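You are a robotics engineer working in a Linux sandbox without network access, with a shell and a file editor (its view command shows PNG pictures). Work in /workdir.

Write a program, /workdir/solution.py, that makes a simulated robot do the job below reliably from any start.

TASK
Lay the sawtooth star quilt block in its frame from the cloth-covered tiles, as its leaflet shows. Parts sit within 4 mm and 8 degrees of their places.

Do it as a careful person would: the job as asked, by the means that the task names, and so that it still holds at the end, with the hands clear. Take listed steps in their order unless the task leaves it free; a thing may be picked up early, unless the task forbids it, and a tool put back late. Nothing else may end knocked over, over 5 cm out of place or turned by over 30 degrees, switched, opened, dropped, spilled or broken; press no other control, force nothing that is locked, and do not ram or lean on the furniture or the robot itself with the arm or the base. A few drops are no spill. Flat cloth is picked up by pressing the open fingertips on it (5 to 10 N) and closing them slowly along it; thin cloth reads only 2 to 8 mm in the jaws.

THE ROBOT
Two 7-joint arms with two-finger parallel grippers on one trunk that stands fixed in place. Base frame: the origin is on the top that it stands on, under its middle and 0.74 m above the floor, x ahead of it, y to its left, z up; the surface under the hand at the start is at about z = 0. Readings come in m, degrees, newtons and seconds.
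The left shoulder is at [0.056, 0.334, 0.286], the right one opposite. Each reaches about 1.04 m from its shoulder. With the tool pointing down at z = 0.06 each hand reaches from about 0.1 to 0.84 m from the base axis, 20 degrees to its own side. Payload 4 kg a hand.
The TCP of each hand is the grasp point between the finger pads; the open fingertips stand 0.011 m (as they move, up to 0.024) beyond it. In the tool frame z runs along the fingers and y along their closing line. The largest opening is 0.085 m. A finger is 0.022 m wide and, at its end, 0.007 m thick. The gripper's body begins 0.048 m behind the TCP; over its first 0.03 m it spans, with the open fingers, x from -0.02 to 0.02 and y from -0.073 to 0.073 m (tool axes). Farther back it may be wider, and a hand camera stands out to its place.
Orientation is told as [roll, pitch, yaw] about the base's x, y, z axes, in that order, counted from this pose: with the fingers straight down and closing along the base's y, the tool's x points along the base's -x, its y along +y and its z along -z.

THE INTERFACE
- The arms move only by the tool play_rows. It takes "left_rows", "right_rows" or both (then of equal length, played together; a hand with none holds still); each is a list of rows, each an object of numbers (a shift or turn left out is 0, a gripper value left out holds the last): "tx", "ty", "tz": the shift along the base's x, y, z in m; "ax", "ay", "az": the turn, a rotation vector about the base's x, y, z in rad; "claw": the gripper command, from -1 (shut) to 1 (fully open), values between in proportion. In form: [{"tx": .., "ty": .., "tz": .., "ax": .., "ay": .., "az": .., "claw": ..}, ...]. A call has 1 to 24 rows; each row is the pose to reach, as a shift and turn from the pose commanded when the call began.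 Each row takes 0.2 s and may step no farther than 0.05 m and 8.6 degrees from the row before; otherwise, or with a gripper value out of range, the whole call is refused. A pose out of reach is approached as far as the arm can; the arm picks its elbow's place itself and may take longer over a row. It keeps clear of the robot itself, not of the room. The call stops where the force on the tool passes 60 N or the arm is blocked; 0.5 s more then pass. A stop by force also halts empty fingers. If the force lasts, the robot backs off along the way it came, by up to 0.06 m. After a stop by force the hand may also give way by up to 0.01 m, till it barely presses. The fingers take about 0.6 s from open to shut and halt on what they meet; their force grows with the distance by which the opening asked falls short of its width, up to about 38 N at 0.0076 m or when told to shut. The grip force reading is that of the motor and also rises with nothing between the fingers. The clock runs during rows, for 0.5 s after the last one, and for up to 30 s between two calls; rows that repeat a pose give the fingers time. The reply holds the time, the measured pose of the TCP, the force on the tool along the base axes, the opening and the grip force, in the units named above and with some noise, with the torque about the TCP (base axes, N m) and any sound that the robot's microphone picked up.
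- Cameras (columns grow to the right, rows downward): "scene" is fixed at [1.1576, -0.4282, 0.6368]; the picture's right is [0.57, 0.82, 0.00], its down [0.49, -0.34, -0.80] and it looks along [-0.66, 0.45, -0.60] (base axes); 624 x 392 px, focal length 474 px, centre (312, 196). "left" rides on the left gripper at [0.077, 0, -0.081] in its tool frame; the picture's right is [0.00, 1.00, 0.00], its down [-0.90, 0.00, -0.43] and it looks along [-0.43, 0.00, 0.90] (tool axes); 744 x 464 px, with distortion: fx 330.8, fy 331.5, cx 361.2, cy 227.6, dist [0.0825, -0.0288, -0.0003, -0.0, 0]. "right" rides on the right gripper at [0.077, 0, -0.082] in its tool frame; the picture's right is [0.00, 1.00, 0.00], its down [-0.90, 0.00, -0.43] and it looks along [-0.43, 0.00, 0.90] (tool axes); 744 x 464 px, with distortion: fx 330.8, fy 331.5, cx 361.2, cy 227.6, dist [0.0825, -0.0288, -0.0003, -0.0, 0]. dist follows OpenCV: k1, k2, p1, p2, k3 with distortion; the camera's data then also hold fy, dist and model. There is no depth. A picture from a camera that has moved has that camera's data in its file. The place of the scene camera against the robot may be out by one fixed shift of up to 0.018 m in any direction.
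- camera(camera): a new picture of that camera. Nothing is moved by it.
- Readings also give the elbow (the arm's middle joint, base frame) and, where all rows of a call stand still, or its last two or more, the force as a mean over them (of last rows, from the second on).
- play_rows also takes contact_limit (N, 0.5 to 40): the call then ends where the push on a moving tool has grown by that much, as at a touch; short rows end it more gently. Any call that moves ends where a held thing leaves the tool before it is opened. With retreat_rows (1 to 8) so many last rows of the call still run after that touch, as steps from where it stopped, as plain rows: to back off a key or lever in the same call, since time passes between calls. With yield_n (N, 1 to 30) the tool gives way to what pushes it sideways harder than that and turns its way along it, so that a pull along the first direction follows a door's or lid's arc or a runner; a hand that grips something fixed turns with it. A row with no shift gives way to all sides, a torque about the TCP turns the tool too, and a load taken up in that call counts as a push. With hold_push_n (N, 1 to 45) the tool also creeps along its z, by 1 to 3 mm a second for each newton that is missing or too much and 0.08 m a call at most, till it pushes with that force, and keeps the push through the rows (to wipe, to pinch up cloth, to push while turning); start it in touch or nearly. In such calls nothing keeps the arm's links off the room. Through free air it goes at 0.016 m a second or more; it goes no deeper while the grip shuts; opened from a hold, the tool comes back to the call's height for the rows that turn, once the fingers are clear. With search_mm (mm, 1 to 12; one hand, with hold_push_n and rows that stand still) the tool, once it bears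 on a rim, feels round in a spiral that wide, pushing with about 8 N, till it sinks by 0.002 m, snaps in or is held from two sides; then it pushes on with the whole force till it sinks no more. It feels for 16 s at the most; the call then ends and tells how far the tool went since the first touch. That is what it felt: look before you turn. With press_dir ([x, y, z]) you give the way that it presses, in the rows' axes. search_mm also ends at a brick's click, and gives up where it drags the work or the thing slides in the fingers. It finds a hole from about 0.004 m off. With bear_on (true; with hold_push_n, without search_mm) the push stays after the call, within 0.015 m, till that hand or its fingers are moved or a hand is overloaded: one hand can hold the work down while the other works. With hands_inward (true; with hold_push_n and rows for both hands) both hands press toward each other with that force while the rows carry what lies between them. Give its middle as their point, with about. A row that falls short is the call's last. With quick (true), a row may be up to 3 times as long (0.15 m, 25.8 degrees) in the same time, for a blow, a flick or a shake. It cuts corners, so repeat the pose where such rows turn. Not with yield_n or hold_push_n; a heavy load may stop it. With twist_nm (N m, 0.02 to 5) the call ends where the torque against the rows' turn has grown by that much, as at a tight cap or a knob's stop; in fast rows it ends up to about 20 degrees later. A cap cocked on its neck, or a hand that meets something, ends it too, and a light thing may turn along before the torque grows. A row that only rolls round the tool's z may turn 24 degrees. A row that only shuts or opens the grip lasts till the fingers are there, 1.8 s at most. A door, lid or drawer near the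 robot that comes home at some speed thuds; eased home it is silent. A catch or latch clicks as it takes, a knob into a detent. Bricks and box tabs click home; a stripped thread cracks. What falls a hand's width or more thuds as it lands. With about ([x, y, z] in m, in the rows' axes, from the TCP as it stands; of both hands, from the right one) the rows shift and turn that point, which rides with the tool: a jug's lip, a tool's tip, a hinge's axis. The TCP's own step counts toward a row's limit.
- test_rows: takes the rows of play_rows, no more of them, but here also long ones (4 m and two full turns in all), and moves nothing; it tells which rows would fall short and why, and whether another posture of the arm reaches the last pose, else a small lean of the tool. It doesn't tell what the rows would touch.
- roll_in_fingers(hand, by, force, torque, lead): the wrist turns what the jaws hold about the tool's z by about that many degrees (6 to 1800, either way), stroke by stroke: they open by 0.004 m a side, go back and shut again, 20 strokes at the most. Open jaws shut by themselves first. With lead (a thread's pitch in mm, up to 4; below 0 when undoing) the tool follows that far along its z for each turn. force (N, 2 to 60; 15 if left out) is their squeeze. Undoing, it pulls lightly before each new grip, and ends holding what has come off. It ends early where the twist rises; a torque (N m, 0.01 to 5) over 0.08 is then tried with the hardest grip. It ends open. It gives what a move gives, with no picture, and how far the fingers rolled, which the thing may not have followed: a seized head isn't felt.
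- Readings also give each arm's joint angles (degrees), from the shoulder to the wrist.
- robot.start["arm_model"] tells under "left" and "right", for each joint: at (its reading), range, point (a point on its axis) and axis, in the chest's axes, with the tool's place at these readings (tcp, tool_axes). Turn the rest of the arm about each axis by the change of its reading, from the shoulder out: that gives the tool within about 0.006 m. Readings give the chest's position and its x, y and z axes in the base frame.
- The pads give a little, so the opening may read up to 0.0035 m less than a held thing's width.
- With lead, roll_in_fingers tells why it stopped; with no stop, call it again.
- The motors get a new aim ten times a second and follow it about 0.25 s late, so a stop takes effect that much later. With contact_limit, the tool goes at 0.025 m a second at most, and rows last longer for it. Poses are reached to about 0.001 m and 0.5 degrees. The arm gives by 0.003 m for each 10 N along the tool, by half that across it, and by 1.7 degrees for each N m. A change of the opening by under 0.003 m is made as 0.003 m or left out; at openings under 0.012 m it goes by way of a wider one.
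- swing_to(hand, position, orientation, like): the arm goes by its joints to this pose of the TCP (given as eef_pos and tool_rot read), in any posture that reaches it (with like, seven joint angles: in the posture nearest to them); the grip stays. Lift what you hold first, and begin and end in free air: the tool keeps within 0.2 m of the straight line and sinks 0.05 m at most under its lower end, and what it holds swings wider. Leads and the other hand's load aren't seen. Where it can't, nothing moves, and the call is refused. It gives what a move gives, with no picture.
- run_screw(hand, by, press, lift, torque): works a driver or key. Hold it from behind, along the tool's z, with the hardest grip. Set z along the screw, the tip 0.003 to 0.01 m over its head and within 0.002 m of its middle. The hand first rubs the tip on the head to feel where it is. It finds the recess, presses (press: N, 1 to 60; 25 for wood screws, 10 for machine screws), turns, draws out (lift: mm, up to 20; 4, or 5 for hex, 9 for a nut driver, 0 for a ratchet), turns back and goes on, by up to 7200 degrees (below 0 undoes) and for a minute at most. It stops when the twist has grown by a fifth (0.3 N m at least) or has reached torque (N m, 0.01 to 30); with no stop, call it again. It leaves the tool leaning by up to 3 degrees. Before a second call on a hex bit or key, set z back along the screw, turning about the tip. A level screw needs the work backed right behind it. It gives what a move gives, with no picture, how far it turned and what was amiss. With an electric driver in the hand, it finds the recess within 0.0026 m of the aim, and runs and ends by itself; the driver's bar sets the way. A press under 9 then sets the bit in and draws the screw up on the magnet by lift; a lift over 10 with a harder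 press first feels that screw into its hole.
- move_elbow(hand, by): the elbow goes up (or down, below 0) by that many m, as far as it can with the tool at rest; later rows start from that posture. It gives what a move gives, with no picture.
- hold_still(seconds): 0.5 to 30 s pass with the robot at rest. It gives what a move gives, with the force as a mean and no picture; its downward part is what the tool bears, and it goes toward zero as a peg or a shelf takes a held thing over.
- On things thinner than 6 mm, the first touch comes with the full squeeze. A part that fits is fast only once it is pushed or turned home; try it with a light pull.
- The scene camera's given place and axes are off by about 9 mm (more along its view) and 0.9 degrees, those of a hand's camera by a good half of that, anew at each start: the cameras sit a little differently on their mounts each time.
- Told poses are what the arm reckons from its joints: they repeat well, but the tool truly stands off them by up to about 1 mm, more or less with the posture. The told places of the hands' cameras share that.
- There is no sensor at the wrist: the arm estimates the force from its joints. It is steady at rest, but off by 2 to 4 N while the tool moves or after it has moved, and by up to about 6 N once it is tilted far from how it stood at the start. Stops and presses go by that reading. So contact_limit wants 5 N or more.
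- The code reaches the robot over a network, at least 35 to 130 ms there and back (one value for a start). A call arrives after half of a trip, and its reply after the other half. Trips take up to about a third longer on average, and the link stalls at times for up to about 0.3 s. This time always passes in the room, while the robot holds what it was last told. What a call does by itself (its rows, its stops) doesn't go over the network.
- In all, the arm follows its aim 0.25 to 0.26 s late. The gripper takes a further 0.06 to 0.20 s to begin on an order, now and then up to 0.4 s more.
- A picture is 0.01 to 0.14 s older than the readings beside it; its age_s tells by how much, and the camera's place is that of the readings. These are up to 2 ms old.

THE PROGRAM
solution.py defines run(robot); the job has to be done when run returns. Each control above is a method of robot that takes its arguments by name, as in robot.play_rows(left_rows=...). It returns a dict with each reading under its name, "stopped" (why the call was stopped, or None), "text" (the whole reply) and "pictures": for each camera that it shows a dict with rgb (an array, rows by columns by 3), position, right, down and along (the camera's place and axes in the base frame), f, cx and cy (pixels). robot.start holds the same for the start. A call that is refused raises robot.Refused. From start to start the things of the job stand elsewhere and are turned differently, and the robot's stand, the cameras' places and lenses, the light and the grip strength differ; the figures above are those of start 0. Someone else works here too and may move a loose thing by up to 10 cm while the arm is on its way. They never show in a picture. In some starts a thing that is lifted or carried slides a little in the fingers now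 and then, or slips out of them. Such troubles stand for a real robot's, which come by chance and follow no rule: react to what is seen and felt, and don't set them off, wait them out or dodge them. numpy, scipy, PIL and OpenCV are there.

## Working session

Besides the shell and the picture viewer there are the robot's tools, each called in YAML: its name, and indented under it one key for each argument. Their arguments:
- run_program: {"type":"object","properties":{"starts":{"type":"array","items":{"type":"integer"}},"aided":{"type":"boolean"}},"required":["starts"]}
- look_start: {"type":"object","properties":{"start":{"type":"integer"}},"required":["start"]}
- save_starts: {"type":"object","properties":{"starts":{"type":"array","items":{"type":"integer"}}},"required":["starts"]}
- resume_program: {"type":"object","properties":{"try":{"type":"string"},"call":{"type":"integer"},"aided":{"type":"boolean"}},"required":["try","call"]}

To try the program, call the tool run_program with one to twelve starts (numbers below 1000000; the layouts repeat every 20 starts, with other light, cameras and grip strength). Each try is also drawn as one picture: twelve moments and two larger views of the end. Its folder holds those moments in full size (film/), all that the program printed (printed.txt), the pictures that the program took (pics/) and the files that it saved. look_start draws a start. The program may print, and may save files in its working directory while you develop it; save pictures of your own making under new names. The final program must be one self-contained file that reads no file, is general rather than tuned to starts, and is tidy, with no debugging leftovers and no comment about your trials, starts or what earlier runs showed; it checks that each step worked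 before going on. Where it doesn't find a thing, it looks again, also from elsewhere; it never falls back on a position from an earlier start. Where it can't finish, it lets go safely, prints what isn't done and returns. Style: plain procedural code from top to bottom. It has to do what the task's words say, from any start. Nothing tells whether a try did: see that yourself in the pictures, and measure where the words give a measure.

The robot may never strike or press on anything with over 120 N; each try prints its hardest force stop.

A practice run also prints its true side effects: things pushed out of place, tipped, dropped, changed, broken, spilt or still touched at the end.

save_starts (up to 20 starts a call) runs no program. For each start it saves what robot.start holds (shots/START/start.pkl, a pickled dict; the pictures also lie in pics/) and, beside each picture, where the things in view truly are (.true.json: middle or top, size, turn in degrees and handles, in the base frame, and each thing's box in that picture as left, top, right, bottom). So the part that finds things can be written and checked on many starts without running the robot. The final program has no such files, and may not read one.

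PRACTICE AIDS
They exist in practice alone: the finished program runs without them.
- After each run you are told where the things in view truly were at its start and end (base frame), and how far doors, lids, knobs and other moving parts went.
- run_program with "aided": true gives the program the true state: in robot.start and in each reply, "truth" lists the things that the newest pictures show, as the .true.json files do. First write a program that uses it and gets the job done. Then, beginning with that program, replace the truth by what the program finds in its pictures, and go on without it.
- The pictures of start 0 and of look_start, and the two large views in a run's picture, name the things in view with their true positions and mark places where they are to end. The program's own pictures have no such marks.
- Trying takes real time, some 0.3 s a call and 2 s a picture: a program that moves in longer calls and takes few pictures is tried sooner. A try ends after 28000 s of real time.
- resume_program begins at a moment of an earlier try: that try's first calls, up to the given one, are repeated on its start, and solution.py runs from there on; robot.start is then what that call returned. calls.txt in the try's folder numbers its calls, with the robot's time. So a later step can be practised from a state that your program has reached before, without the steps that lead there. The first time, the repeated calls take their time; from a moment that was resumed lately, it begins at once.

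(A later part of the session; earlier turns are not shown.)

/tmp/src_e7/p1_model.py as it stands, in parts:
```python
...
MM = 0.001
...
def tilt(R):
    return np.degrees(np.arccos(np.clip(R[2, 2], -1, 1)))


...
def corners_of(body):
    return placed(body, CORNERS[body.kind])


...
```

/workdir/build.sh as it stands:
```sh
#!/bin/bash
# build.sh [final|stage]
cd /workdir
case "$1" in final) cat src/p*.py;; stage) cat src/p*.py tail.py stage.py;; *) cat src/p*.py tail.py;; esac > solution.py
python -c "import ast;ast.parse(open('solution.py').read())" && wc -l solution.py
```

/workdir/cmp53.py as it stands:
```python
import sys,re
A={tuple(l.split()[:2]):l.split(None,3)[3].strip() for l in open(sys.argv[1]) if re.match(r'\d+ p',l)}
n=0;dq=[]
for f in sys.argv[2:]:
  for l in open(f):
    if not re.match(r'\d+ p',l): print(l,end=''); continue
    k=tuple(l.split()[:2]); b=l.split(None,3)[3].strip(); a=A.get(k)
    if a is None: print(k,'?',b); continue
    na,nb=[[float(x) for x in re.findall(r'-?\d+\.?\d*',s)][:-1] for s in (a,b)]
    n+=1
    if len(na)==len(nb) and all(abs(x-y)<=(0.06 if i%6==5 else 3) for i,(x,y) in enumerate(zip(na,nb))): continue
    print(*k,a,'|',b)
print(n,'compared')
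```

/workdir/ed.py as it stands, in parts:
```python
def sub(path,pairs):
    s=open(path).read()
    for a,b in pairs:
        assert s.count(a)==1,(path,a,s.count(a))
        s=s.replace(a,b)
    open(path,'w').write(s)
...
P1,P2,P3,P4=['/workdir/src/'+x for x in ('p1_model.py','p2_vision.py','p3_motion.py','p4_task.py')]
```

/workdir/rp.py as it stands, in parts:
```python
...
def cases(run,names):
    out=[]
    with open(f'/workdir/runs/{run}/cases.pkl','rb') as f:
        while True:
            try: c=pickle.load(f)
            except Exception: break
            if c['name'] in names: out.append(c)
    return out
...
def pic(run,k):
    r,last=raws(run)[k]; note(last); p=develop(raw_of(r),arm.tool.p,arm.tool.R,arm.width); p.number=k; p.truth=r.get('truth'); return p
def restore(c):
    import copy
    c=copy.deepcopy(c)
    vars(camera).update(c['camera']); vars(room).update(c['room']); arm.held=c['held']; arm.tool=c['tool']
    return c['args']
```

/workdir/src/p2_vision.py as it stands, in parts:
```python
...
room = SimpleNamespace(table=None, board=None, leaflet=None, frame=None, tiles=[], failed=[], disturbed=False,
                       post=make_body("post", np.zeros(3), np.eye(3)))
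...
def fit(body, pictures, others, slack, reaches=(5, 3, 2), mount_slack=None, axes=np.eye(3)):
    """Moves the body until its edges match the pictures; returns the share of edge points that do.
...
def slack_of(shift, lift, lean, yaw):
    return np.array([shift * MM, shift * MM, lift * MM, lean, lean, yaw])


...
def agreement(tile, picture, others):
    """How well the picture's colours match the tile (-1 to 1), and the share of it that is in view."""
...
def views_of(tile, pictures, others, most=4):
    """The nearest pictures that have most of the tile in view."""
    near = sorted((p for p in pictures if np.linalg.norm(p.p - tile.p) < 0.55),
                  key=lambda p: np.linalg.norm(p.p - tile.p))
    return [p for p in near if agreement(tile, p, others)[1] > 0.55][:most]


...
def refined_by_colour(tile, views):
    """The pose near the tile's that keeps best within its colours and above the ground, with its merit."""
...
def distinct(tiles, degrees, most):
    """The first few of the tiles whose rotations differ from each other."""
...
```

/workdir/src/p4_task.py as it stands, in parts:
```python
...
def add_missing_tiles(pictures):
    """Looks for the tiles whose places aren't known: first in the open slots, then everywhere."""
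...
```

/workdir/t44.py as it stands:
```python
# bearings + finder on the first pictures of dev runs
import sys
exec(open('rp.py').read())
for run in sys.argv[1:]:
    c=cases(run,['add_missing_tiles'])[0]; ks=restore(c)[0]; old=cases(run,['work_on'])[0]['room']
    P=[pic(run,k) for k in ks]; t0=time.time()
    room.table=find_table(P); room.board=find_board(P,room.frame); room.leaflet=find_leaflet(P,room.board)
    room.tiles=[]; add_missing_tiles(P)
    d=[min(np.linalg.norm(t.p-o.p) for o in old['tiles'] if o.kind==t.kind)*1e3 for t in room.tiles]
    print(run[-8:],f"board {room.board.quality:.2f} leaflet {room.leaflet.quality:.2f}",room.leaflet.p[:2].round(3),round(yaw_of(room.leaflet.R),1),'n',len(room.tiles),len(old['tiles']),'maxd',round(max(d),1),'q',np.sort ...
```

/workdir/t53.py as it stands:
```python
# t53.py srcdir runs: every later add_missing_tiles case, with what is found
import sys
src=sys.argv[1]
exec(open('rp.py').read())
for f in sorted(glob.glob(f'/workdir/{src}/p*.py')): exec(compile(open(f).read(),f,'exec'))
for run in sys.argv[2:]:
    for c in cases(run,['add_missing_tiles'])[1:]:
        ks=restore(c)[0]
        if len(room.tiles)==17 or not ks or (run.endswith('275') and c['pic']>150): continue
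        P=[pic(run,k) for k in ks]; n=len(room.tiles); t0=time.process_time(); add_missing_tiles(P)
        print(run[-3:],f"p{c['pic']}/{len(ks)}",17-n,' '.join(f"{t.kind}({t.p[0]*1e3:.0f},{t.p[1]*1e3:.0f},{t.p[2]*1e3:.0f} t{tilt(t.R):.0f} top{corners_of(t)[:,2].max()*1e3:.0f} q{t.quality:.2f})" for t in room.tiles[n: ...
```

```bash
cd /workdir && cat t54.py && cat rp.py && cat tail.py && diff src_013/p2_vision.py src/p2_vision.py
```

```text
import sys
exec(open('rp.py').read())
_rate=rate; _id=identify
def rate(t,*a):
    _rate(t,*a); print(f"      ({t.p[0]*1e3:.0f},{t.p[1]*1e3:.0f},{t.p[2]*1e3:.0f}) t{tilt(t.R):.0f} axis{t.R[:,2].round(1)} top{corners_of(t)[:,2].max()*1e3:.0f} q{t.quality:.2f} v{[v.number for v in t.views]}",[round(agreement(t,v,a[1])[0],2) for v in t.views])
def identify(kind,spot,pictures,others,leans):
    global rate
    print('  identify',spot.picture.number,spot.p,leans)
    keep=rate
    if max(leans)<30 or max(leans)>120: rate=_rate
    r=_id(kind,spot,pictures,others,leans); rate=keep; return r
for a in sys.argv[1:]:
    run,k=a.split(':'); c=next(c for c in cases(run,['add_missing_tiles']) if c['pic']==int(k)); ks=restore(c)[0]
    print(a); add_missing_tiles([pic(run,k) for k in ks])
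"""replay helpers: recs(run) -> list of (name, kw, reply); pictures(run) -> {pic number: developed picture} with the run's calibration"""
import pickle, re, glob, cv2, numpy as np
exec(open('/workdir/dev.py').read())
def recs(run):
    out=[]
    for name in sorted(glob.glob(f'/workdir/runs/{run}/replies*.pkl')):
      with open(name,'rb') as f:
        while True:
            try: out.append(pickle.load(f))
            except Exception: break
    return out
def raw_of(r):
    raw=dict(r['pictures']['right']); raw['rgb']=cv2.imdecode(np.frombuffer(raw['rgb'],np.uint8),cv2.IMREAD_UNCHANGED); return raw
def setup(run):
    log=open(f'/workdir/runs/{run}/log.txt').read()
    m=re.search(r'cam (\[.*?\]) (\[.*?\])',log)
    camera.shift=np.array(eval(m.group(1))); camera.twist=turn(eval(m.group(2)),1); camera.felt=None
    return log
def pictures(run,wanted):
    setup(run); out={}; k=0
    for name,kw,r in recs(run):
        if not isinstance(r,dict): continue
        if 'right_eef_pos' in r and name!='test_rows': note(r)
        if name=='camera':
            k+=1
            if k in wanted or k==1:
                out[k]=develop(raw_of(r),arm.tool.p,arm.tool.R,arm.width); out[k].reading=arm.reading
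    return out
def held_from(line):
    m=re.search(r'held p(\[.*?\]) r(\[.*?\]) world (\w+)',line)
    return make_body(m.group(3),np.array(eval(m.group(1)))/1000,turn(eval(m.group(2)),1))
def cases(run,names):
    out=[]
    with open(f'/workdir/runs/{run}/cases.pkl','rb') as f:
        while True:
            try: c=pickle.load(f)
            except Exception: break
            if c['name'] in names: out.append(c)
    return out
_cache={}
def raws(run):
    if run not in _cache:
        _cache.clear(); out={}; k=0
        for name,kw,r in recs(run):
            if not isinstance(r,dict): continue
            if 'right_eef_pos' in r and name!='test_rows': last=r
            if name=='camera': k+=1; out[k]=(r,last)
        _cache[run]=out
    return _cache[run]
def pic(run,k):
    r,last=raws(run)[k]; note(last); p=develop(raw_of(r),arm.tool.p,arm.tool.R,arm.width); p.number=k; p.truth=r.get('truth'); return p
def restore(c):
    import copy
    c=copy.deepcopy(c)
    vars(camera).update(c['camera']); vars(room).update(c['room']); arm.held=c['held']; arm.tool=c['tool']
    return c['args']


# ================================================================ development logging
import pickle, time, traceback
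_log = None
_t0 = time.time()


def L(*a):
    t = arm.reading["time"] if arm.reading else 0
    print(f"[{t:7.1f} n{_rec.n if _rec else 0:4d} pic{_rec.pics if _rec else 0:3d}]", *a, file=_log, flush=True)


def B(b):
    if b is None:
        return "None"
    s = f"{b.kind}({b.p[0]*1000:.1f},{b.p[1]*1000:.1f},{b.p[2]*1000:.1f}"
    if b.kind == "tool":
        lean, yaw = lean_and_yaw(b.R)
        return s + f" yaw{yaw:.0f} lean{np.linalg.norm(lean):.0f})"
    Rl = levelled(b.R) if tilt(b.R) < 170 else b.R
    return s + f" yaw{np.degrees(np.arctan2(Rl[1,0], Rl[0,0])):.1f} tilt{tilt(b.R):.1f}" + (f" q{b.quality:.2f}" if hasattr(b, "quality") else "") + ")"


def S(v):
    if isinstance(v, SimpleNamespace) and hasattr(v, "kind"):
        return B(v)
    if isinstance(v, SimpleNamespace):
        return "<ns>"
    if isinstance(v, (list, tuple)):
        return "[" + ",".join(S(x) for x in v[:4]) + ("..%d" % len(v) if len(v) > 4 else "") + "]"
    if isinstance(v, np.ndarray):
        return str(np.round(v, 4).tolist())
    if isinstance(v, float):
        return f"{v:.4g}"
    return str(v)


class _Rec:
    def __init__(self, robot):
        self.robot, self.start, self.Refused, self.n, self.pics = robot, robot.start, robot.Refused, 0, 0
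        self.file = None if getattr(robot, "replay", False) is True else open("replies00.pkl", "wb")
        self.chunk = 0
        self.dump("start", {}, robot.start)

    def dump(self, name, kw, reply):
        if self.file is None:
            return
        r = reply
        if isinstance(reply, dict):
            r = dict(reply)
            if name in ("camera", "start"):
                r["pictures"] = {k: dict(v, rgb=cv2.imencode(".png", v["rgb"])[1].tobytes()) for k, v in reply["pictures"].items()}
            else:
                r["pictures"] = {}
        pickle.dump((name, kw, r), self.file)
        self.file.flush()
        if self.file.tell() > 20e6:
            self.chunk += 1
            self.file = open(f"replies{self.chunk:02d}.pkl", "wb")

    def __getattr__(self, name):
        def call(**kw):
            self.n += 1
            self.pics += name == "camera"
            try:
                reply = getattr(self.robot, name)(**kw)
            except self.Refused as e:
                self.dump(name, kw, str(e))
                L("   REFUSED", name, str(e)[:300])
                raise
            self.dump(name, kw, reply)
            if name == "test_rows" and "every row is in reach" not in reply["text"]:
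                L("   test_rows:", reply["text"][:400].replace("\n", " "))
            if name == "play_rows":
                f = reply["right_contact_force"]
                if reply["stopped"] or np.linalg.norm(f) > 8:
                    L("   stop:", reply["stopped"], "F", f, "at", reply["right_eef_pos"])
                if "sound" in reply["text"].lower() or "thud" in reply["text"].lower() or "hear" in reply["text"].lower():
                    L("   TEXT:", reply["text"][:300].replace("\n", " "))
            return reply
        return call


_rec, _depth, _cases = None, [0], None
_develop = develop


def develop(*a):
    picture = _develop(*a)
    picture.number = _rec.pics
    return picture


def _light(v):
    if isinstance(v, SimpleNamespace):
        if hasattr(v, "rgb"):
            return v.number
        return SimpleNamespace(**{k: _light(x) for k, x in vars(v).items()})
    return [_light(x) for x in v] if isinstance(v, list) else v


def _wrap(name, after=None):
    inner = globals()[name]

    def outer(*a, **k):
        pad = "  " * _depth[0]
        L(pad + ">", name, *[S(x) for x in a])
        _depth[0] += 1
        if name in ("measure_held_tile", "confirm", "measure_frame", "take_hold", "add_missing_tiles", "lay", "set_down", "measure_block", "work_on"):
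            pickle.dump(dict(name=name, n=_rec.n, pic=_rec.pics, args=[_light(x) for x in a], held=_light(arm.held), tool=_light(arm.tool),
                             room={k: _light(v) for k, v in vars(room).items()}, camera=dict(vars(camera))), _cases)
            _cases.flush()
        t = time.process_time()
        try:
            r = inner(*a, **k)
        except Setback as e:
            L(pad + "!", name, "Setback:", e)
            raise
        finally:
            _depth[0] -= 1
        L(pad + "<", name, S(r), after(*a) if after else "", f"cpu{time.process_time() - t:.1f}")
        return r
    globals()[name] = outer


def _held(*a):
    h = arm.held
    return "" if h is None else f"held p{np.round(h.p * 1000, 1).tolist()} r{np.round(rotvec(h.R), 1).tolist()} world {B(held_tile()[0])} w{arm.width * 1000:.1f}"


def _own(tile, *a):
    return B(tile) + (" inframe " + B(relative(room.frame, tile)) if in_frame(tile) else "")


for _name, _after in dict(
        find_and_calibrate=lambda: f"{B(room.frame)} cam {S(camera.shift)} {S(rotvec(camera.twist))}",
        add_missing_tiles=lambda *a: f"{len(room.tiles)} tiles: " + " ".join(B(t) for t in loose_tiles()),
        look_again=None, inspect=None, measure_frame=lambda *a: B(room.frame), plan_laying=None, plan_restaging=None,
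        nudge=None, seat=None, crowding_tile=None, measure_block=lambda: " ".join(B(relative(room.frame, t)) + f"{t.quality:.2f}" for t in room.tiles if in_frame(t)),
        take_hold=lambda t, g: B(t) + " " + _held(), measure_held_tile=_held, let_go=None, confirm=_own, set_down=None, roomiest_shift=None,
        lay=None, work_on=None, take_one=None, search=None, check_block=None, recover=None, withdraw=None, forget=None,
        travel=lambda *a: B(arm.tool), move=lambda *a: B(arm.tool) + f" F{arm.reading['right_contact_force']}").items():
    if _name in globals():
        _wrap(_name, _after)
_run = run


def run(robot):
    global _log, _rec, _cases
    _cases = open(robot.casename if getattr(robot, "replay", False) is True else "cases.pkl", "wb")
    _log = open(getattr(robot, "logname", "log.txt") if getattr(robot, "replay", False) is True else "log.txt", "w")
    _rec = _Rec(robot)
    try:
        _run(_rec)
    except BaseException:
        L(traceback.format_exc())
        raise
    finally:
        if room.frame is not None:
            L("END", B(room.frame), "board", B(room.board), "leaflet", B(room.leaflet))
            for t in room.tiles:
                L("   ", _own(t))
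        L("real seconds", time.time() - _t0)
451a452,461
> # Rounds of ever smaller trial shifts and turns.
> SEARCH_STEPS = np.random.default_rng(0).normal(size=(9, 90, 6)) * np.geomspace(1, 0.2, 9)[:, None, None]
> 
> 
> def likeness_at(surface, p, R):
>     """The likeness of the colours to a tile's surface in this pose: the frame's brown light turns shaded blue grey."""
>     likeness = LIKENESS[surface].copy()
>     if surface == "blue" and tilt(R) > 40 and gap(p, room.frame.p) < FRAME_OUTER:
>         likeness[FELT] = 0.4
>     return likeness
463c473
<         total += LIKENESS[surface][labels_at(picture.labels, project(picture, world))] @ seen
---
>         total += likeness_at(surface, tile.p, tile.R)[labels_at(picture.labels, project(picture, world))] @ seen
544,550c554,607
< def at_best_height(tile, picture, pictures, others):
<     """Raises the tile along one picture's line of sight to where the other pictures show its colours best."""
<     sight = (picture.p - tile.p) / (picture.p[2] - tile.p[2])
<     views = [view for view in views_of(tile, pictures, []) if view is not picture]
<     rise = max(np.arange(0, 28, 4.5) * MM, key=lambda rise: -3 * rise + sum(
<         np.prod(agreement(shifted(tile, rise * sight), view, others)) for view in views))
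<     return shifted(tile, rise * sight)
---
> def colour_merit(kind, places, turns, views):
>     """How well a tile keeps within its colours, for each of many poses. The views are (picture, labels)."""
>     merit = np.zeros(len(places))
>     for (points, _), own, other, weight in zip(SURFACE[kind], (kind, "knob"), ("knob", kind), (0.75, 0.25)):
>         # The plate may hide the knob, and the knob the plate.
>         likeness = np.maximum(likeness_at(own, places[0], turns[0]), np.where(LIKENESS[other] < 1, -1, 0.4))
>         world = points[::2] @ turns.transpose(0, 2, 1) + places[:, None]
>         for picture, labels in views:
>             merit += weight * likeness[labels_at(labels, project(picture, world))].mean(axis=1)
>     return merit
> 
> 
> def refined_by_colour(tile, views):
>     """The pose near the tile's that keeps best within its colours and above the ground, with its merit."""
>     p, R, ground = tile.p, tile.R, min(map(ground_height, corners_of(tile)[:4]))
>     for steps in SEARCH_STEPS:
>         places, turns = p + 3 * MM * steps[:, :3], turn(steps[:, 3:], 9) @ R
>         height = (turns[:, 2] @ CORNERS[tile.kind].T).min(axis=1) + places[:, 2] - ground
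>         merit = colour_merit(tile.kind, places, turns, views) - np.maximum(4 * height, -60 * height)
>         step = steps[np.argsort(-merit)[:6]].mean(axis=0)
>         p, R = p + 3 * MM * step[:3], turn(step[3:], 9) @ R
>     return merit.max(), make_body(tile.kind, p, R)
> 
> 
> def distinct(tiles, degrees, most):
>     """The first few of the tiles whose rotations differ from each other."""
>     kept = []
>     for tile in tiles:
>         if all(angle(nearest_twin(tile.kind, tile.R, other.R).T @ other.R) > degrees for other in kept):
>             kept.append(tile)
>             if len(kept) == most:
>                 break
>     return kept
> 
> 
> def likely_poses(kind, spot, pictures, others, leans):
>     """The poses in which a tile at this spot suits the colours of all pictures best, the likeliest first."""
>     picture, radius = spot.picture, np.linalg.norm(OUTLINE[kind], axis=1).max()
>     views = [(picture, labels_without(picture, others, kind))]
>     scores, tiles = zip(*match_outline(kind, *views[0], spot.p, 0.7 * radius,
>                                        tile_rotations(kind, leans), spot.p[2] - PLATE))
>     views += [(view, labels_without(view, others, kind))
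>               for view in views_of(tiles[0], pictures, []) if view is not picture]
>     # Each match is tried at several heights along its line of sight; over the frame it may lie on other tiles.
>     rises = np.arange(-4, 28 if gap(spot.p, room.frame.p) < 1.5 * FRAME_OUTER else 5, 4) * MM
>     sight = (picture.p - tiles[0].p) / (picture.p[2] - tiles[0].p[2])
>     places, turns = np.array([tile.p for tile in tiles]), np.array([tile.R for tile in tiles])
>     merit = np.array([colour_merit(kind, places + rise * sight, turns, views[1:]) - 3 * abs(rise) for rise in rises])
>     order = np.argsort(-merit.max(axis=0) - np.array(scores) / max(scores[0], 1))[:200]
>     tiles = [shifted(tiles[i], rises[merit[:, i].argmax()] * sight) for i in order]
>     if len(views) == 1 or max(leans) == 0:
>         return distinct(tiles, 25, 3 if max(leans) < 30 else 10)
>     refined = [refined_by_colour(tile, views) for tile in distinct(tiles, 25, 6 if max(leans) < 30 else 20)]
>     return distinct([tile for _, tile in sorted(refined, key=lambda entry: -entry[0])], 12, 4)
555,567c612,617
<     picture, radius = spot.picture, np.linalg.norm(OUTLINE[kind], axis=1).max()
<     matches = match_outline(kind, picture, labels_without(picture, others, kind), spot.p, 0.7 * radius,
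<                             tile_rotations(kind, leans), spot.p[2] - PLATE)
<     reach = round(2 + 2.5 * MM * picture.K[0, 0] / np.linalg.norm(picture.p - spot.p))
<     tried, tiles = [], []
<     for _, tile in matches[:150]:
<         if any(angle(nearest_twin(kind, tile.R, R).T @ R) < 25 for R in tried):
<             continue
<         tried.append(tile.R)
<         if gap(tile.p, room.frame.p) < 1.5 * FRAME_OUTER:
<             tile = at_best_height(tile, picture, pictures, others)
<         fit(tile, [picture], others, slack_of(4, 3, 8, 10), (reach, reach, 3))
<         views = views_of(tile, pictures, others) or [picture]
---
>     reach, tiles = round(2 + 2.5 * MM * spot.picture.K[0, 0] / np.linalg.norm(spot.picture.p - spot.p)), []
>     for tile in likely_poses(kind, spot, pictures, others, leans):
>         views = views_of(tile, pictures, others) or [spot.picture]
>         if len(views) == 1 or max(leans) == 0:
>             fit(tile, [spot.picture], others, slack_of(4, 3, 8, 10), (reach, reach, 3))
>             views = views_of(tile, pictures, others) or [spot.picture]
572c622
<         if len(tiles) == (3 if max(leans) < 30 else 10) or (tile.quality > 0.86 and len(views) > 1):
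---
>         if tile.quality > 0.86 and len(views) > 1:
```

```bash
cd /workdir && cat > t58.py <<'EOF'
import sys
exec(open('rp.py').read())
_rate=rate; _id=identify
def rate(t,*a):
    _rate(t,*a); print(f"      ({t.p[0]*1e3:.0f},{t.p[1]*1e3:.0f},{t.p[2]*1e3:.0f}) t{tilt(t.R):.0f} axis{t.R[:,2].round(1)} top{corners_of(t)[:,2].max()*1e3:.0f} q{t.quality:.2f} v{[v.number for v in t.views]}",[round(agreement(t,v,a[1])[0],2) for v in t.views])
loud=rate; rate=_rate
def identify(kind,spot,pictures,others,leans):
    global rate
    if max(leans)>30:
        print('  identify',kind,spot.picture.number,spot.p.round(3),leans); rate=loud
    r=_id(kind,spot,pictures,others,leans); rate=_rate; return r
for run in sys.argv[1:]:
    c=cases(run,['add_missing_tiles'])[0]; ks=restore(c)[0]; old=cases(run,['work_on'])[0]['room']
    print([ (t.kind,t.p.round(3),round(tilt(t.R)),t.R[:,2].round(1),round(t.quality,2)) for t in old['tiles'] if tilt(t.R)>20])
    P=[pic(run,k) for k in ks]; room.tiles=[]; add_missing_tiles(P); print(len(room.tiles))
EOF
OMP_NUM_THREADS=1 timeout 500 python t58.py 013_start240 013_start242
```

```text
[('red', array([0.095, 0.17 , 0.013]), 105, array([-1. ,  0. , -0.3]), np.float64(0.94)), ('red', array([0.577, 0.186, 0.011]), 87, array([0.3, 1. , 0.1]), np.float64(0.62))]
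  identify red 5 [0.574 0.187 0.012] (45, 70, 90, 108)
      (575,182,11) t65 axis[0.4 0.8 0.4] top36 q0.33 v[5, 4, 6, 12] [np.float64(0.41), np.float64(0.61), np.float64(0.55), np.float64(0.44)]
      (577,174,19) t57 axis[0.3 0.8 0.6] top42 q0.00 v[5, 4, 6, 12] [np.float64(0.29), np.float64(0.5), np.float64(0.14), np.float64(0.36)]
      (575,181,10) t58 axis[0.3 0.8 0.5] top35 q0.27 v[5, 4, 6, 12] [np.float64(0.3), np.float64(0.52), np.float64(0.34), np.float64(0.25)]
      (573,173,21) t59 axis[0.3 0.8 0.5] top48 q0.33 v[5, 4, 6, 12] [np.float64(0.32), np.float64(0.32), np.float64(0.67), np.float64(0.27)]
  identify red 10 [0.09  0.171 0.012] (45, 70, 90, 108)
      (95,170,13) t105 axis[-1.   0.  -0.3] top38 q0.95 v[10, 9, 11, 8] [np.float64(0.98), np.float64(0.9), np.float64(0.96), np.float64(0.92)]
  identify red 4 [0.573 0.188 0.012] (45, 70, 90, 108)
      (575,180,10) t58 axis[0.3 0.8 0.5] top35 q0.25 v[5, 4, 6, 12] [np.float64(0.19), np.float64(0.55), np.float64(0.31), np.float64(0.24)]
      (577,174,19) t57 axis[0.3 0.8 0.5] top41 q0.00 v[5, 4, 6, 12] [np.float64(0.29), np.float64(0.5), np.float64(0.13), np.float64(0.33)]
      (573,173,21) t59 axis[0.3 0.8 0.5] top48 q0.33 v[5, 4, 6, 12] [np.float64(0.3), np.float64(0.32), np.float64(0.66), np.float64(0.27)]
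      (587,171,38) t79 axis[-1.   0.   0.2] top55 q0.03 v[5, 4, 6, 12] [np.float64(-0.01), np.float64(-0.08), np.float64(0.03), np.float64(0.28)]
  identify red 5 [0.574 0.187 0.012] (128, 152)
      (583,193,16) t117 axis[-0.9  0.  -0.4] top33 q0.00 v[5, 4, 11, 6] [np.float64(0.28), np.float64(0.17), np.float64(-0.55), np.float64(0.12)]
      (571,189,24) t137 axis[ 0.6 -0.3 -0.7] top41 q0.12 v[5, 4, 6, 12] [np.float64(0.25), np.float64(0.25), np.float64(0.26), np.float64(-0.0)]
      (573,187,25) t152 axis[ 0.4 -0.2 -0.9] top37 q0.24 v[5, 4, 6, 12] [np.float64(0.37), np.float64(0.43), np.float64(0.3), np.float64(0.4)]
      (568,189,17) t119 axis[ 0.7  0.5 -0.5] top32 q0.12 v[5, 4, 6, 12] [np.float64(0.17), np.float64(0.09), np.float64(0.27), np.float64(0.3)]
  identify red 4 [0.573 0.188 0.012] (128, 152)
      (582,186,17) t114 axis[-0.8  0.4 -0.4] top32 q0.09 v[5, 4, 11, 6] [np.float64(0.33), np.float64(0.15), np.float64(-0.59), np.float64(0.57)]
      (572,188,24) t136 axis[ 0.6 -0.3 -0.7] top42 q0.12 v[5, 4, 6, 12] [np.float64(0.21), np.float64(0.26), np.float64(0.3), np.float64(-0.05)]
      (583,187,17) t120 axis[-0.8  0.3 -0.5] top37 q0.26 v[5, 4, 6, 12] [np.float64(0.34), np.float64(0.35), np.float64(0.32), np.float64(0.35)]
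      (572,183,28) t143 axis[ 0.5 -0.3 -0.8] top42 q0.18 v[5, 4, 6, 12] [np.float64(0.35), np.float64(0.3), np.float64(0.26), np.float64(0.26)]
16
[('red', array([0.096, 0.163, 0.011]), 88, array([-0.9,  0.3,  0. ]), np.float64(0.93))]
  identify red 10 [0.094 0.163 0.012] (45, 70, 90, 108)
      (96,163,11) t88 axis[-0.9  0.3  0. ] top26 q0.93 v[10, 9, 11] [np.float64(0.81), np.float64(0.71), np.float64(0.63)]
  identify cream 12 [ 0.604 -0.098  0.012] (45, 70, 90, 108)
      (576,-95,19) t74 axis[-0.4  0.9  0.3] top59 q0.00 v[12, 2, 3, 1] [np.float64(-0.13), np.float64(-0.49), np.float64(-0.39), np.float64(-0.4)]
      (578,-100,16) t84 axis[-0.   1.   0.1] top50 q0.00 v[12, 2, 3, 1] [np.float64(-0.25), np.float64(-0.48), np.float64(-0.54), np.float64(-0.48)]
      (567,-78,32) t103 axis[-0.4 -0.9 -0.2] top71 q0.00 v[12, 1] [np.float64(-0.23), np.float64(-0.16)]
      (575,-91,22) t71 axis[0.  0.9 0.3] top60 q0.00 v[12, 2, 3, 1] [np.float64(-0.31), np.float64(-0.37), np.float64(-0.45), np.float64(-0.34)]
  identify cream 4 [0.686 0.103 0.012] (45, 70, 90, 108)
      (716,109,24) t53 axis[-0.1 -0.8  0.6] top46 q0.00 v[4, 13, 2, 1] [np.float64(-0.11), np.float64(-0.68), np.float64(-0.04), np.float64(0.22)]
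      (706,101,22) t105 axis[-0.2 -0.9 -0.3] top61 q0.00 v[4, 13, 1] [np.float64(0.07), np.float64(-0.25), np.float64(0.08)]
      (697,98,26) t91 axis[ 0.7  0.8 -0. ] top60 q0.00 v[4, 2, 13, 1] [np.float64(-0.05), np.float64(-0.1), np.float64(-0.51), np.float64(0.12)]
      (710,103,27) t35 axis[-0.4  0.4  0.8] top51 q0.00 v[4, 13, 2, 1] [np.float64(-0.04), np.float64(-0.68), np.float64(-0.05), np.float64(0.3)]
  identify cream 13 [0.789 0.145 0.012] (45, 70, 90, 108)
      (791,144,8) t0 axis[ 0. -0.  1.] top34 q0.65 v[13, 15, 2, 14] [np.float64(0.83), np.float64(0.83), np.float64(0.64), np.float64(0.79)]
      (780,148,21) t100 axis[ 1.  -0.2 -0.2] top42 q0.38 v[13, 15, 2, 14] [np.float64(0.7), np.float64(0.58), np.float64(0.48), np.float64(0.61)]
      (778,139,25) t100 axis[ 1.  -0.1 -0.2] top61 q0.36 v[13, 15, 2, 14] [np.float64(0.72), np.float64(0.61), np.float64(0.31), np.float64(0.69)]
      (791,144,8) t0 axis[ 0. -0.  1.] top34 q0.65 v[13, 15, 2, 14] [np.float64(0.83), np.float64(0.83), np.float64(0.64), np.float64(0.79)]
  identify cream 7 [ 0.479 -0.094  0.012] (45, 70, 90, 108)
      (483,-84,20) t112 axis[ 0.1  0.9 -0.4] top40 q0.00 v[7, 5, 2, 12] [np.float64(-0.14), np.float64(-0.1), np.float64(-0.1), np.float64(-0.16)]
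      (489,-66,22) t83 axis[-0.8 -0.6  0.1] top61 q0.00 v[5, 7, 2, 3] [np.float64(0.08), np.float64(-0.22), np.float64(0.14), np.float64(-0.26)]
      (477,-76,25) t114 axis[ 0.3  0.9 -0.4] top59 q0.00 v[7, 5, 2, 12] [np.float64(-0.11), np.float64(-0.17), np.float64(-0.0), np.float64(-0.25)]
      (489,-75,31) t123 axis[-0.2  0.8 -0.6] top61 q0.00 v[5, 7, 2, 12] [np.float64(-0.05), np.float64(-0.37), np.float64(-0.09), np.float64(-0.44)]
  identify cream 15 [0.885 0.141 0.012] (45, 70, 90, 108)
      (889,127,26) t91 axis[-0.9  0.5 -0. ] top64 q0.34 v[15, 14] [np.float64(0.51), np.float64(0.52)]
      (875,142,31) t123 axis[ 0.3 -0.8 -0.5] top64 q0.22 v[15, 14, 2] [np.float64(0.54), np.float64(0.49), np.float64(0.39)]
      (896,137,26) t90 axis[-0.9  0.5  0. ] top48 q0.32 v[15, 14] [np.float64(0.54), np.float64(0.37)]
      (869,121,31) t78 axis[0.9 0.2 0.2] top70 q0.33 v[15, 14] [np.float64(0.16), np.float64(0.55)]
  identify cream 4 [0.737 0.066 0.012] (45, 70, 90, 108)
      (727,82,25) t79 axis[0.5 0.8 0.2] top60 q0.00 v[4, 13, 15, 1] [np.float64(-0.09), np.float64(-0.34), np.float64(-0.5), np.float64(0.07)]
      (727,90,40) t111 axis[-0.9 -0.1 -0.4] top60 q0.00 v[4, 13, 15, 1] [np.float64(0.08), np.float64(-0.69), np.float64(-0.92), np.float64(0.32)]
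      (734,89,22) t103 axis[-0.9 -0.3 -0.2] top41 q0.00 v[13, 15] [np.float64(-0.71), np.float64(-0.69)]
      (722,94,21) t47 axis[ 0.7 -0.   0.7] top42 q0.00 v[4, 13, 15, 1] [np.float64(-0.09), np.float64(-0.64), np.float64(-0.63), np.float64(0.15)]
  identify cream 1 [0.72  0.098 0.012] (45, 70, 90, 108)
      (706,119,27) t96 axis[ 0.3 -0.9 -0.1] top48 q0.00 v[4, 2, 13, 1] [np.float64(-0.02), np.float64(0.05), np.float64(-0.73), np.float64(0.42)]
      (708,111,27) t56 axis[-0.  -0.8  0.6] top50 q0.00 v[4, 13, 2, 1] [np.float64(0.24), np.float64(-0.67), np.float64(-0.09), np.float64(0.41)]
      (697,106,47) t134 axis[ 0.4 -0.6 -0.7] top75 q0.00 v[4, 2, 13, 1] [np.float64(-0.1), np.float64(-0.1), np.float64(-0.77), np.float64(0.3)]
      (706,105,40) t106 axis[ 0.8  0.6 -0.3] top60 q0.00 v[4, 13, 2, 1] [np.float64(-0.19), np.float64(-0.71), np.float64(-0.23), np.float64(0.36)]
  identify cream 4 [0.732 0.117 0.012] (45, 70, 90, 108)
      (713,103,20) t32 axis[-0.1  0.5  0.8] top44 q0.00 v[4, 13, 2, 1] [np.float64(0.1), np.float64(-0.67), np.float64(0.11), np.float64(0.33)]
      (708,111,27) t59 axis[-0.1 -0.9  0.5] top50 q0.00 v[4, 13, 2, 1] [np.float64(0.15), np.float64(-0.73), np.float64(-0.0), np.float64(0.35)]
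      (712,109,30) t128 axis[ 0.4  0.7 -0.6] top47 q0.00 v[4, 13, 2, 1] [np.float64(-0.3), np.float64(-0.94), np.float64(-0.21), np.float64(0.37)]
      (709,103,29) t38 axis[-0.5  0.4  0.8] top59 q0.00 v[4, 13, 2, 1] [np.float64(0.0), np.float64(-0.55), np.float64(0.11), np.float64(0.32)]
  identify cream 2 [0.792 0.147 0.012] (45, 70, 90, 108)
      (780,147,21) t100 axis[ 1.  -0.2 -0.2] top43 q0.42 v[13, 15, 2, 14] [np.float64(0.69), np.float64(0.58), np.float64(0.56), np.float64(0.69)]
      (779,139,25) t112 axis[ 0.9 -0.1 -0.4] top60 q0.29 v[13, 15, 2, 14] [np.float64(0.54), np.float64(0.68), np.float64(0.34), np.float64(0.55)]
      (791,144,8) t0 axis[ 0. -0.  1.] top34 q0.66 v[13, 15, 2, 14] [np.float64(0.83), np.float64(0.83), np.float64(0.64), np.float64(0.79)]
      (777,146,20) t79 axis[ 1.  -0.2  0.2] top43 q0.33 v[13, 15, 2, 14] [np.float64(0.77), np.float64(0.44), np.float64(0.7), np.float64(0.48)]
  identify cream 1 [ 0.572 -0.087  0.012] (45, 70, 90, 108)
      (544,-73,23) t46 axis[-0.1 -0.7  0.7] top45 q0.00 v[12, 1] [np.float64(-0.48), np.float64(-0.26)]
      (548,-79,19) t55 axis[-0.  -0.8  0.6] top55 q0.00 v[12, 1] [np.float64(-0.25), np.float64(-0.47)]
      (563,-76,24) t55 axis[-0.  -0.8  0.6] top45 q0.00 v[12, 1] [np.float64(-0.28), np.float64(-0.35)]
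      (564,-71,23) t59 axis[ 0.  -0.9  0.5] top61 q0.00 v[12, 1] [np.float64(-0.52), np.float64(-0.29)]
  identify cream 14 [0.886 0.143 0.012] (45, 70, 90, 108)
      (892,130,24) t90 axis[-0.9  0.5  0. ] top62 q0.34 v[15, 14, 2] [np.float64(0.68), np.float64(0.59), np.float64(0.45)]
      (881,147,26) t121 axis[ 0.2 -0.8 -0.5] top57 q0.27 v[15, 14, 2] [np.float64(0.64), np.float64(0.45), np.float64(0.35)]
      (897,141,19) t86 axis[-0.9  0.5  0.1] top41 q0.16 v[15, 14, 2] [np.float64(0.43), np.float64(0.5), np.float64(-0.03)]
      (869,121,31) t78 axis[0.9 0.2 0.2] top70 q0.33 v[15, 14] [np.float64(0.16), np.float64(0.55)]
  identify cream 1 [0.308 0.107 0.012] (45, 70, 90, 108)
      (328,102,24) t89 axis[0.7 0.7 0. ] top62 q0.00 v[11, 6, 1, 7] [np.float64(-0.68), np.float64(-0.6), np.float64(-0.28), np.float64(-0.58)]
      (333,116,27) t118 axis[-0.2 -0.9 -0.5] top60 q0.00 v[11, 6, 1, 7] [np.float64(-0.51), np.float64(-0.59), np.float64(0.08), np.float64(-0.58)]
      (329,112,25) t94 axis[-0.6 -0.8 -0.1] top61 q0.00 v[11, 6, 1, 8] [np.float64(-0.63), np.float64(-0.48), np.float64(-0.03), np.float64(-0.14)]
      (332,100,24) t89 axis[0.4 0.9 0. ] top60 q0.00 v[11, 6, 1, 7] [np.float64(-0.65), np.float64(-0.52), np.float64(-0.31), np.float64(-0.36)]
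  identify cream 5 [ 0.51  -0.085  0.012] (45, 70, 90, 108)
      (486,-79,27) t120 axis[-0.   0.9 -0.5] top46 q0.00 v[7, 5, 2, 12] [np.float64(-0.23), np.float64(-0.02), np.float64(-0.15), np.float64(-0.22)]
      (517,-75,20) t59 axis[ 0.1 -0.8  0.5] top58 q0.00 v[5, 7, 2, 12] [np.float64(0.04), np.float64(-0.23), np.float64(-0.16), np.float64(-0.39)]
      (485,-78,28) t108 axis[ 0.2  0.9 -0.3] top65 q0.00 v[7, 5, 2, 12] [np.float64(-0.13), np.float64(-0.12), np.float64(-0.19), np.float64(-0.22)]
      (495,-60,24) t68 axis[-0.7 -0.6  0.4] top62 q0.00 v[5, 7, 2, 3] [np.float64(0.04), np.float64(-0.23), np.float64(0.24), np.float64(-0.32)]
  identify cream 12 [ 0.604 -0.098  0.012] (128, 152)
      (571,-82,30) t129 axis[-0.8 -0.  -0.6] top58 q0.00 v[12, 1] [np.float64(-0.23), np.float64(-0.23)]
      (572,-84,32) t128 axis[-0.7  0.3 -0.6] top55 q0.00 v[12, 2, 1] [np.float64(-0.12), np.float64(0.05), np.float64(-0.32)]
      (572,-87,27) t144 axis[ 0.6  0.1 -0.8] top48 q0.00 v[12, 2, 3, 1] [np.float64(0.13), np.float64(-0.44), np.float64(-0.56), np.float64(-0.45)]
      (564,-85,26) t134 axis[-0.2  0.7 -0.7] top55 q0.00 v[12, 2, 1] [np.float64(-0.35), np.float64(-0.2), np.float64(-0.06)]
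  identify cream 4 [0.686 0.103 0.012] (128, 152)
      (707,106,33) t129 axis[-0.   0.8 -0.6] top50 q0.00 v[4, 13, 2, 1] [np.float64(0.12), np.float64(-0.86), np.float64(-0.09), np.float64(0.47)]
      (693,104,34) t133 axis[-0.6  0.3 -0.7] top50 q0.00 v[4, 2, 13, 6] [np.float64(-0.09), np.float64(-0.01), np.float64(-0.78), np.float64(0.08)]
      (695,106,31) t136 axis[-0.4  0.6 -0.7] top45 q0.00 v[4, 2, 13, 6] [np.float64(-0.12), np.float64(0.01), np.float64(-0.89), np.float64(-0.13)]
      (707,103,39) t137 axis[ 0.2  0.7 -0.7] top54 q0.00 v[4, 13, 2, 1] [np.float64(-0.05), np.float64(-0.91), np.float64(-0.18), np.float64(0.2)]
  identify cream 13 [0.789 0.145 0.012] (128, 152)
      (779,148,21) t100 axis[ 1.  -0.2 -0.2] top43 q0.41 v[13, 15, 2, 14] [np.float64(0.66), np.float64(0.67), np.float64(0.44), np.float64(0.72)]
      (777,139,25) t103 axis[ 1.  -0.1 -0.2] top61 q0.39 v[13, 15, 2, 14] [np.float64(0.54), np.float64(0.65), np.float64(0.37), np.float64(0.65)]
      (782,147,27) t123 axis[ 0.8 -0.1 -0.6] top56 q0.23 v[13, 15, 2, 14] [np.float64(0.49), np.float64(0.57), np.float64(-0.08), np.float64(0.34)]
      (784,142,29) t129 axis[ 0.8 -0.1 -0.6] top46 q0.25 v[13, 15, 2, 14] [np.float64(0.56), np.float64(0.53), np.float64(0.01), np.float64(0.35)]
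  identify cream 7 [ 0.479 -0.094  0.012] (128, 152)
      (485,-78,28) t119 axis[-0.   0.9 -0.5] top47 q0.00 v[7, 5, 2, 12] [np.float64(-0.26), np.float64(-0.06), np.float64(-0.11), np.float64(-0.18)]
      (487,-87,17) t128 axis[-0.2  0.8 -0.6] top48 q0.00 v[7, 5, 2, 12] [np.float64(0.04), np.float64(0.12), np.float64(-0.02), np.float64(-0.16)]
      (480,-81,21) t140 axis[ 0.   0.6 -0.8] top35 q0.00 v[7, 5, 2, 12] [np.float64(-0.2), np.float64(-0.04), np.float64(-0.0), np.float64(-0.18)]
      (483,-80,27) t128 axis[ 0.1  0.8 -0.6] top58 q0.00 v[7, 5, 2, 12] [np.float64(-0.01), np.float64(-0.05), np.float64(0.01), np.float64(-0.21)]
  identify cream 15 [0.885 0.141 0.012] (128, 152)
      (891,129,32) t92 axis[-0.9  0.5 -0. ] top67 q0.52 v[15, 14] [np.float64(0.61), np.float64(0.44)]
      (887,148,29) t132 axis[ 0.2 -0.7 -0.7] top58 q0.41 v[15, 14] [np.float64(0.45), np.float64(0.36)]
      (878,137,42) t145 axis[-0.1 -0.6 -0.8] top65 q0.34 v[15, 14] [np.float64(0.66), np.float64(0.26)]
      (888,128,32) t103 axis[-0.8  0.5 -0.2] top53 q0.24 v[15, 14] [np.float64(0.37), np.float64(0.39)]
  identify cream 4 [0.737 0.066 0.012] (128, 152)
      (731,98,36) t137 axis[-0.6 -0.4 -0.7] top63 q0.00 v[4, 13, 15, 1] [np.float64(-0.07), np.float64(-0.75), np.float64(-0.83), np.float64(0.41)]
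      (728,93,31) t143 axis[-0.6 -0.2 -0.8] top44 q0.00 v[4, 13, 15, 1] [np.float64(0.03), np.float64(-0.77), np.float64(-0.85), np.float64(0.35)]
      (732,88,31) t133 axis[-0.6  0.4 -0.7] top60 q0.00 v[4, 13, 15, 1] [np.float64(-0.39), np.float64(-0.78), np.float64(-0.83), np.float64(0.19)]
      (724,100,39) t144 axis[-0.5 -0.3 -0.8] top49 q0.00 v[4, 13, 15, 1] [np.float64(-0.15), np.float64(-0.81), np.float64(-0.9), np.float64(0.32)]
  identify cream 1 [0.72  0.098 0.012] (128, 152)
      (711,108,32) t126 axis[ 0.4  0.7 -0.6] top50 q0.00 v[4, 13, 2, 1] [np.float64(-0.26), np.float64(-0.98), np.float64(-0.26), np.float64(0.27)]
      (732,92,28) t128 axis[-0.8 -0.1 -0.6] top45 q0.00 v[4, 13, 15, 1] [np.float64(-0.09), np.float64(-0.85), np.float64(-0.77), np.float64(0.62)]
      (725,101,40) t148 axis[-0.4 -0.3 -0.8] top49 q0.00 v[4, 13, 15, 1] [np.float64(-0.04), np.float64(-0.86), np.float64(-0.86), np.float64(0.25)]
      (706,105,32) t122 axis[ 0.2  0.8 -0.5] top50 q0.00 v[4, 13, 2, 1] [np.float64(0.04), np.float64(-0.93), np.float64(-0.05), np.float64(0.51)]
  identify cream 4 [0.732 0.117 0.012] (128, 152)
      (732,95,27) t126 axis[-0.8 -0.1 -0.6] top45 q0.00 v[4, 13, 15, 1] [np.float64(-0.07), np.float64(-0.87), np.float64(-0.86), np.float64(0.7)]
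      (710,106,29) t130 axis[-0.1  0.8 -0.6] top46 q0.00 v[4, 13, 2, 1] [np.float64(0.15), np.float64(-0.92), np.float64(-0.07), np.float64(0.43)]
      (708,108,31) t131 axis[ 0.3  0.7 -0.7] top47 q0.00 v[4, 13, 2, 1] [np.float64(-0.07), np.float64(-0.95), np.float64(-0.14), np.float64(0.3)]
      (730,98,29) t133 axis[-0.7 -0.2 -0.7] top45 q0.00 v[4, 13, 1] [np.float64(-0.18), np.float64(-0.8), np.float64(0.39)]
  identify cream 2 [0.792 0.147 0.012] (128, 152)
      (780,147,21) t100 axis[ 1.  -0.2 -0.2] top43 q0.41 v[13, 15, 2, 14] [np.float64(0.67), np.float64(0.56), np.float64(0.56), np.float64(0.66)]
      (780,146,23) t106 axis[ 0.9 -0.3 -0.3] top60 q0.31 v[13, 15, 2, 14] [np.float64(0.74), np.float64(0.5), np.float64(0.32), np.float64(0.61)]
      (782,147,27) t123 axis[ 0.8 -0.1 -0.6] top56 q0.22 v[13, 15, 2, 14] [np.float64(0.46), np.float64(0.55), np.float64(-0.09), np.float64(0.33)]
      (784,143,28) t129 axis[ 0.8 -0.1 -0.6] top45 q0.29 v[13, 15, 2, 14] [np.float64(0.53), np.float64(0.56), np.float64(0.07), np.float64(0.4)]
  identify cream 1 [ 0.572 -0.087  0.012] (128, 152)
      (552,-90,15) t115 axis[-0.   0.9 -0.4] top34 q0.00 v[12, 2, 1] [np.float64(-0.1), np.float64(-0.27), np.float64(-0.12)]
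      (571,-85,25) t125 axis[-0.   0.8 -0.6] top41 q0.00 v[12, 2, 1] [np.float64(-0.23), np.float64(-0.47), np.float64(-0.4)]
      (557,-90,20) t154 axis[-0.3 -0.3 -0.9] top28 q0.00 v[12, 1] [np.float64(-0.14), np.float64(0.05)]
      (550,-88,23) t147 axis[ 0.3 -0.5 -0.8] top34 q0.00 v[12, 1] [np.float64(-0.24), np.float64(0.0)]
  identify cream 14 [0.886 0.143 0.012] (128, 152)
      (891,128,33) t92 axis[-0.9  0.5 -0. ] top67 q0.53 v[15, 14] [np.float64(0.65), np.float64(0.44)]
      (887,148,29) t132 axis[ 0.2 -0.7 -0.7] top58 q0.40 v[15, 14] [np.float64(0.46), np.float64(0.36)]
      (889,132,26) t107 axis[-0.8  0.5 -0.3] top46 q0.23 v[15, 14, 2] [np.float64(0.42), np.float64(0.4), np.float64(0.34)]
      (892,130,26) t112 axis[-0.9  0.1 -0.4] top61 q0.20 v[15, 14, 2] [np.float64(0.41), np.float64(0.48), np.float64(0.32)]
  identify cream 1 [0.308 0.107 0.012] (128, 152)
      (333,116,32) t138 axis[ 0.2 -0.6 -0.7] top58 q0.00 v[11, 6, 1, 7] [np.float64(-0.55), np.float64(-0.64), np.float64(-0.08), np.float64(-0.41)]
      (319,98,30) t132 axis[ 0.7  0.1 -0.7] top60 q0.00 v[11, 6, 1, 8] [np.float64(-0.53), np.float64(-0.37), np.float64(-0.1), np.float64(-0.13)]
      (331,113,30) t137 axis[ 0.3 -0.6 -0.7] top57 q0.00 v[11, 6, 1, 7] [np.float64(-0.66), np.float64(-0.61), np.float64(-0.11), np.float64(-0.63)]
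      (329,101,24) t109 axis[ 0.2  0.9 -0.3] top61 q0.00 v[11, 6, 1, 7] [np.float64(-0.54), np.float64(-0.59), np.float64(-0.18), np.float64(-0.52)]
  identify cream 5 [ 0.51  -0.085  0.012] (128, 152)
      (487,-79,26) t120 axis[-0.   0.9 -0.5] top45 q0.00 v[7, 5, 2, 12] [np.float64(-0.19), np.float64(-0.05), np.float64(-0.18), np.float64(-0.18)]
      (489,-78,28) t119 axis[-0.2  0.8 -0.5] top57 q0.00 v[7, 5, 2, 12] [np.float64(-0.36), np.float64(-0.17), np.float64(-0.24), np.float64(-0.23)]
      (485,-75,34) t130 axis[ 0.1  0.8 -0.6] top64 q0.00 v[5, 7, 2, 12] [np.float64(-0.18), np.float64(-0.17), np.float64(-0.06), np.float64(-0.33)]
      (486,-79,29) t113 axis[ 0.   0.9 -0.4] top64 q0.00 v[7, 5, 2, 12] [np.float64(-0.17), np.float64(-0.16), np.float64(-0.16), np.float64(-0.25)]
17
```

```bash
cd /workdir && cat ed.py && cp -r src /tmp/src_e9 && cat > e10.py <<'EOF'
exec(open('ed.py').read())
sub(P2, [('''    """The poses in which a tile at this spot suits the colours of all pictures best, the likeliest first."""''',
         '''    """Poses for a tile at this spot: those that suit the colours of all pictures, then the edges of the nearest."""'''),
('''    if len(views) == 1 or max(leans) == 0:
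        return distinct(tiles, 25, 3 if max(leans) < 30 else 10)
    refined = [refined_by_colour(tile, views) for tile in distinct(tiles, 25, 6 if max(leans) < 30 else 20)]
    return distinct([tile for _, tile in sorted(refined, key=lambda entry: -entry[0])], 12, 4)
''','''    count = 3 if max(leans) < 30 else 10
    if len(views) > 1 and max(leans) > 0:
        refined = [refined_by_colour(tile, views) for tile in distinct(tiles, 25, 2 * count)]
        yield from distinct([tile for _, tile in sorted(refined, key=lambda entry: -entry[0])], 12, 4)
    reach = round(2 + 2.5 * MM * picture.K[0, 0] / np.linalg.norm(picture.p - spot.p))
    for tile in distinct(tiles, 25, count):
        fit(tile, [picture], others, slack_of(4, 3, 8, 10), (reach, reach, 3))
        yield tile
'''),
('''    reach, tiles = round(2 + 2.5 * MM * spot.picture.K[0, 0] / np.linalg.norm(spot.picture.p - spot.p)), []
''','''    tiles = []
'''),
('''        if len(views) == 1 or max(leans) == 0:
            fit(tile, [spot.picture], others, slack_of(4, 3, 8, 10), (reach, reach, 3))
            views = views_of(tile, pictures, others) or [spot.picture]
''','')])
EOF
python e10.py && ./build.sh && cat dev.py | head -20; export OMP_NUM_THREADS=1; (timeout 560 python t44.py 013_start240 013_start242 013_start218 013_start252 > v/o44a.txt 2>&1 &) ; timeout 560 python t53.py src 014_start277 014_start265 014_start273 013_start240 > v/a53n.txt 2>&1; cat v/o44a.txt; python cmp53.py v/e7_53.txt v/a53n.txt
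```

```text
def sub(path,pairs):
    s=open(path).read()
    for a,b in pairs:
        assert s.count(a)==1,(path,a,s.count(a))
        s=s.replace(a,b)
    open(path,'w').write(s)
def func(path,name,new):
    import re
    s=open(path).read()
    m=re.search(r'^def '+name+r'\(.*?(?=^\S|\Z)',s,re.S|re.M) if 0 else re.search(r'^def '+name+r'\([^\n]*\n(?:(?:[ \t][^\n]*)?\n)*',s,re.M)
    assert m,name
    tail='\n\n' if m.end()<len(s) else ''
    s=s[:m.start()]+((new.strip('\n')+'\n'+tail) if new else '')+s[m.end():]
    open(path,'w').write(s)
P1,P2,P3,P4=['/workdir/src/'+x for x in ('p1_model.py','p2_vision.py','p3_motion.py','p4_task.py')]
1961 solution.py
import pickle,glob,time,re
from mont import mont
for f in sorted(glob.glob('/workdir/src/p*.py')): exec(compile(open(f).read(),f,'exec'))
np.set_printoptions(precision=4,suppress=True,linewidth=170)
PAL=np.uint8([[128,128,128],[170,170,170],[0,120,0],[30,60,110],[0,0,255],[255,80,0],[0,255,255],[60,170,240],[255,255,255],[40,40,40],[90,0,90]])
def load(st,run='005'):
    s=pickle.load(open(f'/workdir/runs/{run}_start{st}/x_shots.pkl','rb'))
    camera.felt=None; camera.shift=np.zeros(3); camera.twist=np.eye(3)
    k=3 if run=='005' else 0
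    P=[develop(x,*x['tool'],x['width']) for x in s[k:]]
    return s,P
def draw(pic,bodies,k=1,col=(0,255,0),box=None):
    im=cv2.resize(pic.rgb[...,::-1],None,fx=k,fy=k,interpolation=cv2.INTER_CUBIC)
    for b in bodies:
        if b.kind=='leaflet':
            cv2.polylines(im,[cv2.convexHull(np.int32(np.clip(project(pic,placed(b,CORNERS['leaflet'])),-1e4,1e4)*k))],True,col); continue
        X=visible_edges(b,pic,[o for o in bodies if o is not b])[0]
        for q in (project(pic,placed(b,X))+.5)*k: cv2.circle(im,(int(q[0]),int(q[1])),1 if k>1.9 else 0,col,-1)
    if box is not None:
        c,w=box; u=project(pic,c)*k; im=cv2.getRectSubPix(im,(w,w),(float(u[0]),float(u[1])))
start240 board 0.82 leaflet 0.86 [0.54  0.208] -0.0 n 17 17 maxd 2.8 q [0.78 0.83 0.84] [0.62 0.83 0.84] 14
start242 board 0.78 leaflet 0.86 [0.54  0.209] 0.2 n 17 17 maxd 0.1 q [0.66 0.66 0.72] [0.66 0.72 0.79] 90
start218 board 0.78 leaflet 0.87 [0.53  0.207] 0.6 n 17 17 maxd 0.0 q [0.68 0.76 0.79] [0.68 0.77 0.79] 22
277 p35/2 blue(511,39,40 t84 top60 q0.63) 2s | blue(512,39,34 t90 top52 q0.74) 2s
273 p41/2 cream(488,-36,33 t39 top62 q0.93) 2s | cream(489,-36,32 t33 top59 q0.72) 1s
273 p115/2 yellow(418,-11,54 t88 top100 q0.65) 6s | yellow(420,-3,54 t92 top101 q0.69) 9s
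273 p118/3 yellow(419,-11,54 t88 top100 q0.59) 8s | yellow(420,-3,54 t92 top100 q0.74) 5s
240 p39/2 cream(765,79,13 t20 top39 q0.91) 1s | cream(765,79,13 t21 top39 q0.75) 0s
41 compared
```

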